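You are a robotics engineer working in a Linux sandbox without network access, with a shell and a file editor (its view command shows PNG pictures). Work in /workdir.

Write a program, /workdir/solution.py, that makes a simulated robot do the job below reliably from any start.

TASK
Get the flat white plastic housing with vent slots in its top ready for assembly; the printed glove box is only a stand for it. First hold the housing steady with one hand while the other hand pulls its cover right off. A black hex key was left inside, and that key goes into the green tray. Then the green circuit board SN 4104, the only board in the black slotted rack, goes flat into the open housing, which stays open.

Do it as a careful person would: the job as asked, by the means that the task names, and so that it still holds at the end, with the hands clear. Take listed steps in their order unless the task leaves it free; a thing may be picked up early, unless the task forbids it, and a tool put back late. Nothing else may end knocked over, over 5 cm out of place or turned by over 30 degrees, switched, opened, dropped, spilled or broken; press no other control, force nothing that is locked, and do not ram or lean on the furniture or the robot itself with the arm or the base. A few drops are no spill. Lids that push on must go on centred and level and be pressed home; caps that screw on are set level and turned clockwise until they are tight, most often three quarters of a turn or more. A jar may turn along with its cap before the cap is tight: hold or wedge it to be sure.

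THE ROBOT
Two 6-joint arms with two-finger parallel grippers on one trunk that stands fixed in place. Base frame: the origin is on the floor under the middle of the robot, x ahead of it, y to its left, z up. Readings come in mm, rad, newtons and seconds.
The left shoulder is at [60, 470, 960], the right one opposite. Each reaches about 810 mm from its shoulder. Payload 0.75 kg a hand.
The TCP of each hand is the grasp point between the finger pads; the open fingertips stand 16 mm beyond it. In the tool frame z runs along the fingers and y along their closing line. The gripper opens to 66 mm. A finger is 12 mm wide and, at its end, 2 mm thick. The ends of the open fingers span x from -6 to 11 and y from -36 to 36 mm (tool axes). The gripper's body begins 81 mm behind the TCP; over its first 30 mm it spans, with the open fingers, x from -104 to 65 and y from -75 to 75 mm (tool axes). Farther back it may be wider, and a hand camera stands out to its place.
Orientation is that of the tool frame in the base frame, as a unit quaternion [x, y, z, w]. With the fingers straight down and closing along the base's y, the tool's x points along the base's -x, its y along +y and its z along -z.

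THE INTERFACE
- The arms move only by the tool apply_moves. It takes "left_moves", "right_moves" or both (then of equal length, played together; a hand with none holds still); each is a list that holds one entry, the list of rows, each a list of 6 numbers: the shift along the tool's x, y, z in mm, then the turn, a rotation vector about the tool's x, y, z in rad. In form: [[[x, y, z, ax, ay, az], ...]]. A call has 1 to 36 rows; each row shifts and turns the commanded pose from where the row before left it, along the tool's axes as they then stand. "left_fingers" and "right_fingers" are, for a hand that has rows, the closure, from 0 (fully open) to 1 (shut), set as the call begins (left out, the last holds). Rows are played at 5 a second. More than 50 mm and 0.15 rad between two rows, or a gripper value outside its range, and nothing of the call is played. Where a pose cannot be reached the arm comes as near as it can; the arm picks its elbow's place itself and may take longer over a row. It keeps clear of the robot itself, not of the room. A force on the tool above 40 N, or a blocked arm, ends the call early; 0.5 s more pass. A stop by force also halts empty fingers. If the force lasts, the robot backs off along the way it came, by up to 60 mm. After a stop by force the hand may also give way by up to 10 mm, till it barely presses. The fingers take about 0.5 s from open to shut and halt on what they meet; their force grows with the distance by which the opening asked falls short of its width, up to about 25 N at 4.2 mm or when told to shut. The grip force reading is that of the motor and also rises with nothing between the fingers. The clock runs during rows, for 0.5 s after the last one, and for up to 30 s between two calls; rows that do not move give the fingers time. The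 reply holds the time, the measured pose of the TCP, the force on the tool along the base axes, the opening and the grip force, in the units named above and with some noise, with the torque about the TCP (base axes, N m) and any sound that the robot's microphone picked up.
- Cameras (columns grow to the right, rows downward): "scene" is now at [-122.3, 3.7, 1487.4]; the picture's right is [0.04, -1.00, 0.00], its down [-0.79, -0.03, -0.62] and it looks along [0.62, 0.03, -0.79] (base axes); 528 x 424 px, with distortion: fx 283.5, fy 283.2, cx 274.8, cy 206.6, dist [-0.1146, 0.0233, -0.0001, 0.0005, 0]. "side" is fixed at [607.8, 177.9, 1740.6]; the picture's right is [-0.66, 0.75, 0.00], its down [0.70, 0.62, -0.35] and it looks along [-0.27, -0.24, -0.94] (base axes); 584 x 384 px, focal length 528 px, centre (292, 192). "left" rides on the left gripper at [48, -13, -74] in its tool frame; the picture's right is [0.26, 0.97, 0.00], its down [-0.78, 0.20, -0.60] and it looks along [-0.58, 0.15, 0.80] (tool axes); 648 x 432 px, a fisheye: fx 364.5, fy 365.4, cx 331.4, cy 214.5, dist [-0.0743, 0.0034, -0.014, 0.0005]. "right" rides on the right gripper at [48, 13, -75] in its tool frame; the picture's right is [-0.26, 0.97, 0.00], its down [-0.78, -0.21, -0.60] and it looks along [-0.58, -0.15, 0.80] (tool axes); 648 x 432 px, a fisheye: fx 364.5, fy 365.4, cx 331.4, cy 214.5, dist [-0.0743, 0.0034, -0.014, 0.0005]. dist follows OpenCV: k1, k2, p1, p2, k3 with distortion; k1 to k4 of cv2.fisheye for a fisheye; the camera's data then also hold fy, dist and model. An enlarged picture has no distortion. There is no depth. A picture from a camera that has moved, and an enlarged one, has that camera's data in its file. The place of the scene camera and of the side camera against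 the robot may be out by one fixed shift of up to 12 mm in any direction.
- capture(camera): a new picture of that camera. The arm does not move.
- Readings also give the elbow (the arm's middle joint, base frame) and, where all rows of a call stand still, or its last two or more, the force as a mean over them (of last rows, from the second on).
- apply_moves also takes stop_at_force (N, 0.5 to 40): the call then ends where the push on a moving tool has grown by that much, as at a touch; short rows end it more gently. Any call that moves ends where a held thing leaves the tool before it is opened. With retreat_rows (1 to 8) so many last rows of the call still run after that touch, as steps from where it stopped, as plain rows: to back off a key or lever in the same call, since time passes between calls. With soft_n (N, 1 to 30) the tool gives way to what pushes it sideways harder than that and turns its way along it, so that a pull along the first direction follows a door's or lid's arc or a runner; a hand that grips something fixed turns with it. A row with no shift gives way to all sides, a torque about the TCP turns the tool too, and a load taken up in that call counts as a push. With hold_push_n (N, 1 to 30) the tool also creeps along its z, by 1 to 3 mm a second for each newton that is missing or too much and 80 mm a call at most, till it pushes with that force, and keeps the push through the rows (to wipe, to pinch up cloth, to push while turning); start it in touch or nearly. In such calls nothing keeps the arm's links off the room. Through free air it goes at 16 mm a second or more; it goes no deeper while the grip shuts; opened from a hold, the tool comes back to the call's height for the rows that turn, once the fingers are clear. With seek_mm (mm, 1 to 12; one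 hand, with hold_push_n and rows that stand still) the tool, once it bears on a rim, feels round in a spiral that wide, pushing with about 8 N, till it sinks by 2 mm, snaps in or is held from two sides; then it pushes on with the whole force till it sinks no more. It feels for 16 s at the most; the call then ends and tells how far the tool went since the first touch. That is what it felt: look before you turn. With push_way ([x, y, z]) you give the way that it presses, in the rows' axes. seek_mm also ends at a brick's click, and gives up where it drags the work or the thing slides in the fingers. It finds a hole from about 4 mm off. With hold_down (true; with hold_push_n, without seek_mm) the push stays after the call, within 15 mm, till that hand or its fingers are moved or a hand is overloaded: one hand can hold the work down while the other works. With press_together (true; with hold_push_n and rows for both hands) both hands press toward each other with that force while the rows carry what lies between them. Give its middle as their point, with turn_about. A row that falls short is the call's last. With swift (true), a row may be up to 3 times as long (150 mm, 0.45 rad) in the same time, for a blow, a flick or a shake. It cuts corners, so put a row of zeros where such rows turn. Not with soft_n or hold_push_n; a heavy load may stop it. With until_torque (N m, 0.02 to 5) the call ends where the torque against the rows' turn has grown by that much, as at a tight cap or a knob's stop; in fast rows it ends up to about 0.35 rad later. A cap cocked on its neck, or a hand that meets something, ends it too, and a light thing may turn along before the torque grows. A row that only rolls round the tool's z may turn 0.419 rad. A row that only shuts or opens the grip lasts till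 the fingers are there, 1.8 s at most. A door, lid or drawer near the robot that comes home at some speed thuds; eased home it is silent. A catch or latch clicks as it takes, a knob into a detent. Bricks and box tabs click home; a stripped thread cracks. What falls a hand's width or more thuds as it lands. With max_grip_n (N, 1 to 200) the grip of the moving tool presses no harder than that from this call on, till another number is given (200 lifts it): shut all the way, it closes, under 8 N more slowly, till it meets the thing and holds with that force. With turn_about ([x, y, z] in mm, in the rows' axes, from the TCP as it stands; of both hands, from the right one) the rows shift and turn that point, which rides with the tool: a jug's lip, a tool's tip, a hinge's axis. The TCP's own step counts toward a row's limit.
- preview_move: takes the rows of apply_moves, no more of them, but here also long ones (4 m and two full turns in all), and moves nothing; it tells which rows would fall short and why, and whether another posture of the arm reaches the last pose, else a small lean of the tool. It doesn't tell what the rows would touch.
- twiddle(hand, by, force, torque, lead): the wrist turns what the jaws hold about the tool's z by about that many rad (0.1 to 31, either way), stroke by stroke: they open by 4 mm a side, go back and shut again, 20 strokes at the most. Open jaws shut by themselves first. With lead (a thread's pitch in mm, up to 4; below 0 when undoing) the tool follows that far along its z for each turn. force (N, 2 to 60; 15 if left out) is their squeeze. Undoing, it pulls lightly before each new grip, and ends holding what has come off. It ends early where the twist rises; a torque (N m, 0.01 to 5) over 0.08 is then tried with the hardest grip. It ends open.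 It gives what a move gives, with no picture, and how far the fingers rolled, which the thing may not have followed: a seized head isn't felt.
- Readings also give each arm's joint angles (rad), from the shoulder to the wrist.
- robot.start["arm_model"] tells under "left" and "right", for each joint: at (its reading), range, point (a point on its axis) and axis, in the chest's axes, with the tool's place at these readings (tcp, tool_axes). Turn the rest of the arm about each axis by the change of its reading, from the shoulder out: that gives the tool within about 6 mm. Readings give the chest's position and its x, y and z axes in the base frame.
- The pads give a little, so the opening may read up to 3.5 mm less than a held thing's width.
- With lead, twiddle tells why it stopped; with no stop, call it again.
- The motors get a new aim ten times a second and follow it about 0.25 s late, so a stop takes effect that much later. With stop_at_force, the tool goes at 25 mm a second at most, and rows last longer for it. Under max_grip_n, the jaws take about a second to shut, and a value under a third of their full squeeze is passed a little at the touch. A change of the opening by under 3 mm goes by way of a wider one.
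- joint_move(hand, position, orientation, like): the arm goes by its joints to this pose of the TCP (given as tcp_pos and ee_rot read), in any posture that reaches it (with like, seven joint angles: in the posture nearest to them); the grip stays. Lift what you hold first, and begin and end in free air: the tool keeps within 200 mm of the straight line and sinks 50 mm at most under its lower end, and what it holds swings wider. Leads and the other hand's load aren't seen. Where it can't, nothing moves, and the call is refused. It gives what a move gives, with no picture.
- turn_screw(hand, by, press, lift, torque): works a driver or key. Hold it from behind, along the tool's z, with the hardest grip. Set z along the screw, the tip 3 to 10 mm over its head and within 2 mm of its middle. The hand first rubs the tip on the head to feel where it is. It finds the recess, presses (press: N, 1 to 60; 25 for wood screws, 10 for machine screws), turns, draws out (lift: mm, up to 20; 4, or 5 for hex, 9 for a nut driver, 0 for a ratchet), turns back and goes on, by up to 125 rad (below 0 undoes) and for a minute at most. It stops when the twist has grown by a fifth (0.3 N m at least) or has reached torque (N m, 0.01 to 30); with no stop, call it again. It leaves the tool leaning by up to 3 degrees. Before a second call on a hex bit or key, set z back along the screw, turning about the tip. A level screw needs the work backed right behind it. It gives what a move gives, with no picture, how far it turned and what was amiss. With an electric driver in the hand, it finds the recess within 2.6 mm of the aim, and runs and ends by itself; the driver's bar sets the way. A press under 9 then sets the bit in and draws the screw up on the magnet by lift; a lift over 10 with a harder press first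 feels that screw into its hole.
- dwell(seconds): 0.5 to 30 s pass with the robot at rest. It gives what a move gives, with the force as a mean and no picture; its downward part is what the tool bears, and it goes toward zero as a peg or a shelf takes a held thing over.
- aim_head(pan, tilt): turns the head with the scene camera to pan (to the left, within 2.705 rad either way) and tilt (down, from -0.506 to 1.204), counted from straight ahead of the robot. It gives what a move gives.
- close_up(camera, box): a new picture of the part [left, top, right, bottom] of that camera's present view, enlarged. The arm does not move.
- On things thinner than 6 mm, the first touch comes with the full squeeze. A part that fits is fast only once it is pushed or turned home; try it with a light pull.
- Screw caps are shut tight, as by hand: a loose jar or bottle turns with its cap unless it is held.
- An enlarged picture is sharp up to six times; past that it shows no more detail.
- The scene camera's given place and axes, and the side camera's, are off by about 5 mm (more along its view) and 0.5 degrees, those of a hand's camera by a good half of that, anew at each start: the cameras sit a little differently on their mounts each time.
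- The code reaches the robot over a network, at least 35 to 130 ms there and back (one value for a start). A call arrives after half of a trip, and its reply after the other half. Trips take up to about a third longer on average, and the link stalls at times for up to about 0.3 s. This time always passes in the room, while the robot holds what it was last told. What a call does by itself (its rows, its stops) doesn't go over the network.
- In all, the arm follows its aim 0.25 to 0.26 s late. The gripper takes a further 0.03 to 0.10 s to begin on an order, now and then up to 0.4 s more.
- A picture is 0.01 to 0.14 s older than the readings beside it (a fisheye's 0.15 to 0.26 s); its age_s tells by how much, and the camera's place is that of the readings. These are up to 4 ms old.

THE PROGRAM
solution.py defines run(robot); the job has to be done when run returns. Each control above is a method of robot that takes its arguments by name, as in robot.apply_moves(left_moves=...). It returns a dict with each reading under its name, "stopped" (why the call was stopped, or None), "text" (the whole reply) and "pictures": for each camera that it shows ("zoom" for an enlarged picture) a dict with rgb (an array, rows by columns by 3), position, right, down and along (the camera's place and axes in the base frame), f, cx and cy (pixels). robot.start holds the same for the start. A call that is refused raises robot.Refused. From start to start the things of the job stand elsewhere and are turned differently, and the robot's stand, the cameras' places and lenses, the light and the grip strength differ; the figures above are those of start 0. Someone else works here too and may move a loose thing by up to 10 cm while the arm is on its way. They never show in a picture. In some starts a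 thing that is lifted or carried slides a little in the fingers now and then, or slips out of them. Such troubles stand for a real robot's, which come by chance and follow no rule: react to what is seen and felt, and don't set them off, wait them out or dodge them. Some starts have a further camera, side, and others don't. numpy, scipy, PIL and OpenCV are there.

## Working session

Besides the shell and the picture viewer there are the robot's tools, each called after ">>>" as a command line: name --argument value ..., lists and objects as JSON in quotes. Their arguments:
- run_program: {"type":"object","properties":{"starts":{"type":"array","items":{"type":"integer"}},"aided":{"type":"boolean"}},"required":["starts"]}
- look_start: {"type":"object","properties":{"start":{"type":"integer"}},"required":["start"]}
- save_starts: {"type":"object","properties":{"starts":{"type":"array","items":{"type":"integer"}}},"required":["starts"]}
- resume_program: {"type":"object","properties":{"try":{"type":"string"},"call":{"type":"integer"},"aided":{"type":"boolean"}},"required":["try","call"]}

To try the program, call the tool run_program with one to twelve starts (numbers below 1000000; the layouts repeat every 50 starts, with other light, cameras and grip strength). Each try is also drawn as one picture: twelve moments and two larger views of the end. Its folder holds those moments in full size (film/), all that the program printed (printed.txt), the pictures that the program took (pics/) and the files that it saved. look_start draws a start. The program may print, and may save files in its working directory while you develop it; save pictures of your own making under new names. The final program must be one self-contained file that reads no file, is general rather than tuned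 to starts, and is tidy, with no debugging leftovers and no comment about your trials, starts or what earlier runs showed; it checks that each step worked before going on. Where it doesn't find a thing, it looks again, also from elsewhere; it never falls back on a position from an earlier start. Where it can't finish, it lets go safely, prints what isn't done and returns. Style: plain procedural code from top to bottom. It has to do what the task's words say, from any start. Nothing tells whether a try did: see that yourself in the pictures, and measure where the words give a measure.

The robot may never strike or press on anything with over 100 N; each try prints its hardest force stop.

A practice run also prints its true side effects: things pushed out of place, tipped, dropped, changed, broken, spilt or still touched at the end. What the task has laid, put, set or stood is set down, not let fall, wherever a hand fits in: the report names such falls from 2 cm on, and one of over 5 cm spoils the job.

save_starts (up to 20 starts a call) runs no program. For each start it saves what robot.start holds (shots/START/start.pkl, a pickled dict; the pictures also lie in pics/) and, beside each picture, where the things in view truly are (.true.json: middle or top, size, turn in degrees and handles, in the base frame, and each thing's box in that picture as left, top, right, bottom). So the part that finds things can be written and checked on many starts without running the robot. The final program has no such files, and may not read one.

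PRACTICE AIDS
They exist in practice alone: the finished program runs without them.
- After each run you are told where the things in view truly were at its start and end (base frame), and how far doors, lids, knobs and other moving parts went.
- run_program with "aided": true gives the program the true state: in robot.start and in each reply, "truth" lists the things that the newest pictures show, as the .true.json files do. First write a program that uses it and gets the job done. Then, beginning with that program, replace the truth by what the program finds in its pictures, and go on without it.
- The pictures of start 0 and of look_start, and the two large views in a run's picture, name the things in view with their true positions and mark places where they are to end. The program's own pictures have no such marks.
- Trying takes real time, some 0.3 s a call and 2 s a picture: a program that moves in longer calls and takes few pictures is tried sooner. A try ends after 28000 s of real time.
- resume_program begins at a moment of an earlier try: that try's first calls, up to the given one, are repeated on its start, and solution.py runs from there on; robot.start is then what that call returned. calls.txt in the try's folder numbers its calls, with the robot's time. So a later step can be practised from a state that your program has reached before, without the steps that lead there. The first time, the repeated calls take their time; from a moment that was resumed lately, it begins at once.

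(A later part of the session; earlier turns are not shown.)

```bash
cd /workdir && cat final_v1.py | sed -n 1,520p
```

```text
"""Opens the vented housing, puts the hex key into the green tray and lays the circuit board into the housing.

The scene camera finds the things, and the camera of the working hand finds them again from close by. Each arm's
errors are corrected on the housing. Every step starts from a new look, so it is simply taken again after a mishap.

Lengths are in mm. A pose is a 4 x 4 matrix. A hand's pose has the tool's axes and lies midway between the fingertips.
"""
import re
from itertools import product
from operator import itemgetter

import cv2
import numpy as np
from numpy.linalg import inv, norm
from scipy.ndimage import gaussian_filter1d, map_coordinates
from scipy.optimize import least_squares
from scipy.spatial.distance import cdist
from scipy.spatial.transform import Rotation

STATE = {}
ARMS = {}
X, Y, Z = np.eye(3)
NOTHING = np.zeros((0, 3))


# ---------------------------------------------------------------- geometry

def unit(vector):
    return np.asarray(vector, float) / norm(vector)


def turn(axis, degrees):
    return Rotation.from_rotvec(np.asarray(axis) * np.radians(degrees)).as_matrix()


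def compass(count):
    """So many level directions, evenly spread from x on."""
    return turn(np.outer(range(count), Z), 360 / count) @ X


def rotvec(matrix):
    return Rotation.from_matrix(matrix[:3, :3]).as_rotvec()


def pose(axes=np.eye(3), origin=(0, 0, 0)):
    return np.vstack([np.column_stack([axes[:3, :3], origin]), [0, 0, 0, 1]])


def at(frame, points):
    """Points given in the frame, as seen from outside it."""
    return np.asarray(points, float) @ frame[:3, :3].T + frame[:3, 3]


def shifted(frame, shift):
    return pose(frame, frame[:3, 3] + shift)


def heading(frame):
    return np.degrees(np.arctan2(frame[1, 0] - frame[0, 1], frame[0, 0] + frame[1, 1]))


def tilt(frame):
    return np.degrees(np.arccos(np.clip(frame[2, 2], -1, 1)))


def levelled(frame):
    return pose(turn(Z, heading(frame)), frame[:3, 3])


def between(start, end, step, angle_step):
    """Evenly spaced poses on the straight way from start (left out) to end."""
    shift, spin = end[:3, 3] - start[:3, 3], rotvec(end @ inv(start))
    count = int(max(norm(shift) / step, norm(spin) / angle_step)) + 1
    return [pose(Rotation.from_rotvec(spin * part).as_matrix() @ start[:3, :3], start[:3, 3] + shift * part)
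            for part in np.arange(1, count + 1) / count]


# ---------------------------------------------------------------- the arms

# The links and the ranges of the six joints that move.
SIDE = {'left': -1, 'right': 1}
UPPER_ARM, UPPER_BEND, FOREARM = 305.94, 0.1974, 300.0
FULL_REACH, OPENING = 596, 66
TIP = np.array([3.5, 0, 16])
WRIST_TO_TIP = TIP + [0, 0, 200]
FLANGE = np.array([[0, 0, 1.0], [0, 1, 0], [-1, 0, 0]])
JOINT_MIN = np.array([-3.054, -1.815, 0.035, -3.054, -1.833, -3.054])
JOINT_MAX = np.array([3.054, 1.222, 3.107, 3.054, 2.199, 3.054])
# How far the soft joints trail their orders.
JOINT_PLAY = np.radians([[-0.15, 0, -0.32, -0.12, -0.25, -0.1], [0.15, 0.68, 0.36, 0.08, 0.05, 0.12]])
SHOULDER_LOAD = np.radians([-2.3, -0.76]) / 500
JOINT_SAG = np.radians([0, -0.6, 0, 0, 0, 0])
# How far an arm may be from its readings (joints, then base), how that drifts, and how well a camera places a thing.
ERROR_DOUBT = np.array([*np.radians([1.2, 1, 1.3, 3, 1.7, 4.5]), 7, 7, 7])
ERROR_DRIFT = np.array([*np.radians([0.1, 0.1, 0.1, 0.2, 0.2, 0.2]), 4, 4, 3])
SIGHT_NOISE = np.array([0.3, 0.3, 0.3, *np.radians([0.2, 0.2, 0.4])])


def pointing(azimuth, pitch, roll=0):
    """Tool axes for fingers that point to azimuth and dip by pitch; at roll 0 the hand's camera is underneath."""
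    return turn(Z, azimuth) @ turn(Y, pitch) @ turn(X, roll) @ FLANGE


def shoulder(hand):
    return np.array([60.0, -470.0 * SIDE[hand], 960.0])


def forward(hand, joints):
    """The hand's pose at these joint angles."""
    waist, lift, elbow, twist, bend, roll = np.degrees(joints)
    side = SIDE[hand]
    upper = turn(Z, side * waist) @ turn(Y, lift + np.degrees(UPPER_BEND))
    fore = turn(Z, side * waist) @ turn(Y, lift + elbow - 90)
    tool = fore @ turn(X, side * twist) @ turn(Y, bend) @ turn(X, side * roll) @ FLANGE
    return pose(tool, shoulder(hand) + upper @ Z * UPPER_ARM + fore @ X * FOREARM + tool @ WRIST_TO_TIP)


def inverse(hand, target, reach=FULL_REACH, margin=0.06, offsets=0):
    """The joint angles for a pose, less their offsets, or None where the arm can't take it."""
    wrist = at(target, -WRIST_TO_TIP) - shoulder(hand)
    span = norm(wrist)
    if not 200 < span < reach:
        return None
    waist = np.arctan2(wrist[1], wrist[0])
    lift = (np.arccos(wrist[2] / span) - UPPER_BEND
            - np.arccos((span ** 2 + UPPER_ARM ** 2 - FOREARM ** 2) / (2 * span * UPPER_ARM)))
    elbow = np.pi + UPPER_BEND - np.arccos((UPPER_ARM ** 2 + FOREARM ** 2 - span ** 2) / (2 * UPPER_ARM * FOREARM))
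    rest = (turn(Z, np.degrees(waist)) @ turn(Y, np.degrees(lift + elbow) - 90)).T @ target[:3, :3] @ FLANGE.T
    side = SIDE[hand]
    joints = np.array([side * waist, lift, elbow, side * np.arctan2(rest[1, 0], -rest[2, 0]),
                       np.arccos(np.clip(rest[0, 0], -1, 1)), side * np.arctan2(rest[0, 1], rest[0, 2])]) - offsets
    inside = np.all(joints > JOINT_MIN + margin) and np.all(joints < JOINT_MAX - margin)
    return joints if inside and joints[4] > 3 * margin else None


def read_pose(hand):
    reply = STATE['reply']
    tool = pose(Rotation.from_quat(reply[hand + '_ee_rot']).as_matrix(), reply[hand + '_tcp_pos'])
    return pose(tool, at(tool, TIP))


def read_joints(hand):
    joints = inverse(hand, read_pose(hand), UPPER_ARM + FOREARM, 0)
    return np.delete(STATE['reply'][hand + '_joint angles'], 2) if joints is None else joints


def opening(hand):
    return STATE['reply'][hand + '_opening']


def true_pose(hand, joints, errors=None):
    """Where the hand is at these readings, given the arm's errors: six joint offsets and a shift of its base."""
    errors = ARMS[hand]['errors'] if errors is None else errors
    return shifted(forward(hand, joints + errors[:6]), errors[6:])


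def hand_pose(hand):
    return true_pose(hand, read_joints(hand))


def tip(hand):
    return hand_pose(hand)[:3, 3]


def forget_errors(hand):
    ARMS[hand].update(errors=np.zeros(9), doubt=np.diag(ERROR_DOUBT ** 2))


def calibrate(hand, seen, known):
    """Corrects the arm's errors (a Kalman filter) by a thing that its camera shows at seen and that lies at known."""
    def miss(errors):
        thing = true_pose(hand, read_joints(hand), errors) @ relative
        return np.concatenate([(thing - known)[:3, 3], rotvec(thing @ inv(known))])

    arm, relative = ARMS[hand], inv(hand_pose(hand)) @ seen
    before, doubt = arm['errors'], arm['doubt'] + np.diag(ERROR_DRIFT ** 2)
    for _ in range(3):
        errors = arm['errors']
        slope = np.column_stack([miss(errors + 1e-4 * step) - miss(errors) for step in np.eye(9)]) / 1e-4
        gain = doubt @ slope.T @ inv(slope @ doubt @ slope.T + np.diag(SIGHT_NOISE ** 2))
        arm['errors'] = before - gain @ (miss(errors) - slope @ (errors - before))
    arm['doubt'] = doubt - gain @ slope @ doubt


def solve(hand, target, reach=FULL_REACH, margin=0.06):
    """The readings at which the hand truly takes the pose, or None."""
    errors = ARMS[hand]['errors']
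    return inverse(hand, shifted(target, -errors[6:]), reach, margin, errors[:6])


def strain(hand, *targets):
    """How far the arm has to stretch beyond its comfortable reach for these poses; infinite where it can't."""
    if any(solve(hand, target, FULL_REACH - 5, 0.15) is None for target in targets):
        return np.inf
    base = shoulder(hand) + ARMS[hand]['errors'][6:]
    return max(0, *(norm(at(target, -WRIST_TO_TIP) - base) - 520 for target in targets))


def hand_points(width=OPENING):
    """Points on the outside of the fingers, their rail and the body with its cameras, in the hand's frame."""
    fingers = [[x, side * y, -back] for back in (0, 4, 8, 13, 18, 24, 31, 39, 48, 58, 70, 83, 97) for side in (-1, 1)
               for x in (-4.85 - 0.34 * back, 4.85 + 0.2 * back) for y in (width / 2, width / 2 + 1.9 + 0.42 * back)]
    rail = [[x, y, -97] for x in (-20, 20) for y in (-75, 75)]
    body = [[x, y, z] for x, z in ((-126, -130), (-111, -104), (-88, -102), (-65, -100), (65, -97)) for y in (-30, 30)]
    return np.array(fingers + rail + body)


def intrusion(points, boxes):
    """How deep the points reach into the boxes (frame, x0, x1, y0, y1, top), which stand on the ground."""
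    deepest = 0
    for frame, x0, x1, y0, y1, top in boxes:
        x, y, z = at(inv(frame), points).T
        deepest = max(deepest, np.min([x - x0, x1 - x, y - y0, y1 - y, top - z], 0).max())
    return deepest


def rise_over(points, boxes):
    """How far the points have to rise to be above the boxes."""
    rise = 0
    for frame, x0, x1, y0, y1, top in boxes:
        x, y, z = at(inv(frame), points).T
        rise = max(rise, (top - z)[(x0 < x) & (x < x1) & (y0 < y) & (y < y1)].max(initial=0))
    return rise


def first_reachable(hand, options, reach=FULL_REACH - 8, extras=()):
    """The first pose that the arm takes with room to spare, also when shifted by each of extras."""
    for option in options:
        if all(solve(hand, shifted(option, extra), reach, 0.15) is not None for extra in (0, *extras)):
            return option
    return None


def leads(hand, joints):
    """How far each joint trails its order while its angle falls (first row) and while it grows (second row)."""
    lever = norm((at(forward(hand, joints), -WRIST_TO_TIP / 2) - shoulder(hand))[:2])
    trailing = JOINT_PLAY.copy()
    trailing[:, 1] += ARMS[hand]['stiction'] + lever * SHOULDER_LOAD
    return trailing


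def drive(hand, path, width=None, pressing=False, rest=1, **limits):
    """Plays a list of joint angles, each joint led by its friction. Returns False after a stop.

    A free move teaches the shoulder's friction or, after a stop or a wide miss high up, where the robot's command is.
    From one pressing call to the next the path goes on from the last aim, so what the hand is short of stays as force.
    """
    arm = ARMS[hand]
    joints = arm['aim'] if pressing and arm['loaded'] else read_joints(hand)
    last, rows, driven = forward(hand, arm['order']), [], False
    if path and arm['loaded'] and not pressing:
        arm['order'] = joints + np.clip(arm['order'] - joints, *leads(hand, joints))
    for following in path:
        way = (following > joints).astype(int)
        going = np.abs(following - joints) > np.radians(np.where(way == arm['way'], 0.02, 0.07))
        arm['way'] = np.where(going, way, arm['way'])
        arm['order'] = np.where(going, following + leads(hand, following)[way, range(6)], arm['order'])
        joints, driven = np.where(going, following, joints), driven or going[1]
        for frame in between(last, forward(hand, arm['order']), 45, 0.14):
            step = pose(origin=TIP) @ inv(last) @ frame @ pose(origin=-TIP)
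            rows.append([*map(float, step[:3, 3]), *map(float, rotvec(step))])
            last = frame
    if path:
        arm.update(aim=joints, loaded=pressing)
    if width is not None:
        arm['closure'] = float(1 - width / OPENING)
    rows += [[0.0] * 6] * rest
    for first in range(0, len(rows), 36):
        orders = {hand + '_moves': [rows[first:first + 36]], hand + '_fingers': arm['closure'], **limits}
        STATE['reply'] = STATE['robot'].apply_moves(**orders)
        STATE['popped'] |= bool(re.search('^heard.*pop', STATE['reply']['text'], re.MULTILINE))
        if STATE['reply']['stopped']:
            arm.update(order=read_joints(hand), aim=read_joints(hand), loaded=True, stopped=True)
            if 'held thing' in STATE['reply']['stopped']:
                raise RuntimeError(f'the {hand} hand has lost what it held')
            return False
    aimed, read = forward(hand, joints)[:3, 3], read_pose(hand)[:3, 3]
    astray = arm['stopped'] or read[2] > STATE['top'] + 70 and norm(read - aimed) > 12
    if driven and not pressing and astray:
        arm.update(order=arm['order'] + read_joints(hand) - joints, stopped=False)
    elif driven and not pressing:
        too_high = (read - aimed)[2] / max(norm((aimed - shoulder(hand))[:2]), 300)
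        arm['stiction'][arm['way'][1]] += np.clip(0.5 * too_high, -0.005, 0.005)
        arm['stiction'] = np.clip(arm['stiction'], -0.015, 0.015)
    return True


def is_smooth(path):
    return all(joints is not None for joints in path) and np.abs(np.diff(path, axis=0)).max(initial=0) < 0.35


def straight_path(hand, start, target, step):
    """The joint angles along a straight way, or None where the arm can't follow it."""
    path = [solve(hand, frame, FULL_REACH + 4, 0.02) for frame in between(start, target, step, step / 250)]
    return path if is_smooth(path) else None


def joint_path(hand, target, floor, body):
    """A way by the joints, arched as far as it takes to keep the points of body above floor."""
    start, goal = read_joints(hand), solve(hand, target)
    if goal is None:
        return None
    parts = np.linspace(0, 1, int(np.abs(goal - start).max() / 0.07) + 3)[1:, None]
    floor = min(floor, at(target, body)[:, 2].min() - 5, at(hand_pose(hand), body)[:, 2].min() - 5)
    for rise in np.arange(0, 0.8, 0.05):
        path = start + (goal - start) * parts - rise * np.sin(np.pi * parts) * [0, 1, 0, 0, 0, 0]
        if min(at(true_pose(hand, joints), body)[:, 2].min() for joints in path) > floor:
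            break
    return list(path)


def follow(hand, path, target, width=None, pressing=False):
    if path is None:
        raise RuntimeError(f'the {hand} arm cannot reach {target[:3, 3].round()}')
    return drive(hand, path, width, pressing)


def move(hand, target, step=25, tolerance=np.inf, width=None):
    """A straight move through free air, repeated till the hand is within tolerance (one for all axes, or three)."""
    blocked = 0
    for _ in range(7):
        done = follow(hand, straight_path(hand, hand_pose(hand), target, step), target, width)
        miss = tip(hand) - target[:3, 3]
        if done and np.all(np.abs(miss) < tolerance):
            return
        blocked += done and norm(miss) > 8
        if blocked == 3:
            break
    if norm(miss) > 8:
        raise RuntimeError(f'the {hand} hand is held up on its way')


def shift_hand(hand, shift, step=15):
    """Moves by as much of the shift as the arm reaches."""
    for part in (1, 0.8, 0.6, 0.4, 0.2):
        target = shifted(hand_pose(hand), part * np.asarray(shift))
        if straight_path(hand, hand_pose(hand), target, step) is not None:
            return move(hand, target, step)


def travel(hand, target, width=None, load=NOTHING, step=25, headroom=35):
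    """A move up, across with headroom over the housing, and down; load has the corners of a held thing."""
    body, floor = np.vstack([hand_points(), load]), STATE['top'] + headroom
    if (norm(at(target, body) - at(hand_pose(hand), body), axis=1).max() < 70
            and straight_path(hand, hand_pose(hand), target, step) is not None):
        return move(hand, target, step, width=width)
    rise = floor - at(hand_pose(hand), body)[:, 2].min()
    if rise > 3:
        shift_hand(hand, Z * rise, step)
    rise = max(0, floor - at(target, body)[:, 2].min())
    above = first_reachable(hand, [shifted(target, Z * rise * part) for part in (1, 0.7, 0.4)], FULL_REACH - 4)
    above = target if above is None else above
    for _ in range(4):
        path = straight_path(hand, hand_pose(hand), above, step) if len(load) else None
        if follow(hand, path or joint_path(hand, above, floor, body), above, width):
            return move(hand, target, step) if rise > 0 else None
    raise RuntimeError(f'the {hand} hand is held up on its way')


def carry(hand, target, load, boxes):
    """Takes a held thing to the target, no higher over the boxes than it has to go. Returns False after a stop."""
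    start, body = hand_pose(hand), np.vstack([hand_points(opening(hand)), load])
    height = start[2, 3] - target[2, 3]
    frames = between(shifted(start, -height * Z), target, 14, 0.06)
    needed = np.array([height] + [rise_over(at(frame, body), boxes) for frame in frames])
    apart = np.abs(np.arange(1, len(needed))[:, None] - np.arange(len(needed)))
    rises = (needed - 10 * np.maximum(apart - 1, 0)).max(1)
    path = [solve(hand, shifted(frame, Z * rise), FULL_REACH, 0.02) for frame, rise in zip(frames, rises)]
    return is_smooth(path) and drive(hand, path)


def aimed_pose(hand):
    return true_pose(hand, ARMS[hand]['aim']) if ARMS[hand]['loaded'] else hand_pose(hand)


def lag(hand):
    """How far a pressing hand is short of its aim."""
    return aimed_pose(hand)[:3, 3] - tip(hand)


def press_to(hand, target, step=10, width=None):
    """A straight move of the aim, for a hand that may touch something. Returns False after a stop."""
    return follow(hand, straight_path(hand, aimed_pose(hand), target, step), target, width, pressing=True)


def nudge(hand, shift):
    return press_to(hand, shifted(aimed_pose(hand), shift))


def lower_onto(hand, target, beyond):
    """Goes down to the target, and up to beyond farther, till the hand is borne. Returns its height over it."""
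    free = press_to(hand, shifted(target, Z * 1.5), 4)
    while free and lag(hand)[2] > -2.5 and aimed_pose(hand)[2, 3] > target[2, 3] - beyond:
        free = nudge(hand, -2 * Z)
    return tip(hand)[2] - target[2, 3]


def set_fingers(hand, width, rest=5, **limits):
    for _ in range(3):
        if drive(hand, [], width, rest=rest, **limits):
            break
    return opening(hand)


# ---------------------------------------------------------------- pictures

def project(camera, points):
    """The pixels at which points show."""
    x, y, z = at(inv(camera['pose']), np.atleast_2d(points)).T
    k = camera.get('dist')
    if camera.get('model') == 'fisheye':
        radius = np.hypot(x, y) + 1e-9
        angle = np.arctan2(radius, z)
        scale = angle * np.polyval([k[3], k[2], k[1], k[0], 1], np.minimum(angle, 1.2) ** 2) / radius
    else:
        scale = 1 / np.maximum(z, 1e-3)
        if k is not None:
            scale = scale * np.polyval([k[4], k[1], k[0], 1], np.minimum((x * x + y * y) * scale ** 2, 2.5))
    return np.column_stack([camera['cx'] + camera['f'] * x * scale,
                            camera['cy'] + camera.get('fy', camera['f']) * y * scale])


def as_camera(picture):
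    axes = np.column_stack([picture['right'], picture['down'], picture['along']])
    return dict(picture, pose=pose(axes, picture['position']), grey=picture['rgb'].astype(np.float32).mean(2))


def placed(name, camera):
    """The camera at its present place; that of a hand follows from the hand's corrected pose."""
    return dict(camera, pose=hand_pose(name) @ ARMS[name]['mount']) if name in ARMS else camera


def capture(name):
    STATE['lenses'][name] = as_camera(STATE['robot'].capture(camera=name)['pictures'][name])
    return placed(name, STATE['lenses'][name])


def close_up(name, centre, radius):
    """An enlarged picture of what lies within radius of centre."""
    lens = placed(name, STATE['lenses'][name])
    middle = project(lens, centre)[0]
    half = lens['f'] * np.arctan(radius / norm(centre - lens['pose'][:3, 3]))
    size = np.array(lens['rgb'].shape[1::-1])
    box = np.concatenate([np.clip(middle - half, 0, size), np.clip(middle + half, 0, size)])
    if min(box[2:] - box[:2]) < 20:
        raise RuntimeError(f'the {name} camera does not look at {centre.round()}')
    reply = STATE['robot'].close_up(camera=name, box=[int(edge) for edge in box])
    return placed(name, as_camera(reply['pictures']['zoom']))


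def plan_view(camera, frame, half, scale, layer='grey'):
    """The picture redrawn on the frame's xy plane, scale pixels to the mm: rows along its x, columns along its y."""
    steps = (np.arange(int(2 * half * scale)) + 0.5) / scale - half
    x, y = np.meshgrid(steps, steps, indexing='ij')
    pixels = project(camera, at(frame, np.column_stack([x.ravel(), y.ravel(), 0 * x.ravel()])))
    return cv2.remap(camera[layer], np.clip(pixels, -9, 9999).astype(np.float32).reshape(*x.shape, 2), None,
                     cv2.INTER_LINEAR)


def plan_points(frame, half, scale, cells):
    """Where cells of a plan view lie."""
    cells = np.atleast_2d(cells)
    return at(frame, np.column_stack([(cells + 0.5) / scale - half, np.zeros(len(cells))]))


def disc(pixels):
    return cv2.getStructuringElement(cv2.MORPH_ELLIPSE, (int(pixels) | 1,) * 2)


# ---------------------------------------------------------------- fitting a thing's edges to a picture

def edge(start, end, bright, step=3.0, trim=0.0):
    """Samples of a straight edge: point, direction, and the side that is brighter."""
    start, end = np.array(start, float), np.array(end, float)
    length, way = norm(end - start), unit(end - start)
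    along = np.linspace(trim, length - trim, int((length - 2 * trim) / step) + 2)
    return np.column_stack([start + along[:, None] * way, np.tile([*way, *bright], (len(along), 1))])


def rectangle(x0, x1, y0, y1, z, inside, step, trim):
    """The edges of a rectangle that is brighter (inside 1) or darker (-1) than its surroundings."""
    sides = [([x0, y0, z], [x0, y1, z], X), ([x1, y0, z], [x1, y1, z], -X),
             ([x0, y0, z], [x1, y0, z], Y), ([x0, y1, z], [x1, y1, z], -Y)]
    return np.vstack([edge(a, b, inside * way, step, min(trim, norm(np.subtract(b, a)) / 2.2)) for a, b, way in sides])


def seek_edges(camera, frame, edges, reach, either=False):
    """Looks across each sample for the strongest step in brightness within reach (mm)."""
    pixels = project(camera, at(frame, edges[:, :3]))
    along = project(camera, at(frame, edges[:, :3] + 0.1 * edges[:, 3:6])) - pixels
    along /= norm(along, axis=1, keepdims=True) + 1e-12
    across = along[:, ::-1] * [-1, 1]
    per_mm = 10 * ((project(camera, at(frame, edges[:, :3] + 0.1 * edges[:, 6:9])) - pixels) * across).sum(1)
    across *= np.sign(per_mm)[:, None]
    span = np.clip(reach * np.abs(per_mm), 1.5, 40)[:, None]
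    steps = np.arange(-np.ceil(span.max()) - 2, np.ceil(span.max()) + 2.1, 0.5)
    lines = pixels[:, None] + steps[None, :, None] * across[:, None]
    profile = sum(map_coordinates(camera['grey'], (lines + aside * along[:, None]).T[::-1], order=1, cval=np.nan).T
                  for aside in (-1.5, 0, 1.5)) / 3
    slope = np.nan_to_num(2 * gaussian_filter1d(profile, 1.6, axis=1, order=1))
    slope = np.where(np.reshape(either, (-1, 1)), np.abs(slope), slope)
    peaks = (slope >= np.roll(slope, 1, 1)) & (slope >= np.roll(slope, -1, 1)) & (np.abs(steps) <= span)
    best = np.clip(np.where(peaks, slope * (1 - 0.5 * (steps / span) ** 2), 0).argmax(1), 1, len(steps) - 2)
    before, top, after = (slope[np.arange(len(edges)), best + i] for i in (-1, 0, 1))
    offset = steps[best] + 0.25 * (before - after) / np.minimum(before - 2 * top + after, -1e-9)
    seen = peaks[np.arange(len(edges)), best] & (top > 1.2) & (np.abs(per_mm) > 0.25)
    return pixels + offset[:, None] * across, across, seen


def fit_pose(camera, frame, points, pixels, across, spread, stiffness):
    """Moves the frame till its points show at the pixels, measured across; stiffness holds back turns and shifts."""
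    moved = np.zeros(6)
    for _ in range(6):
        world = at(frame, points)
        shown = project(camera, world)
        miss = ((pixels - shown) * across).sum(1)
        slope = np.column_stack([((project(camera, world + 0.01 * way) - shown) * across).sum(1) * 100
                                 for way in (X, Y, Z)])
        jacobian = np.hstack([np.cross(world - frame[:3, 3], slope), slope])
        weight = 1 / (1 + (miss / spread) ** 2) ** 2
```

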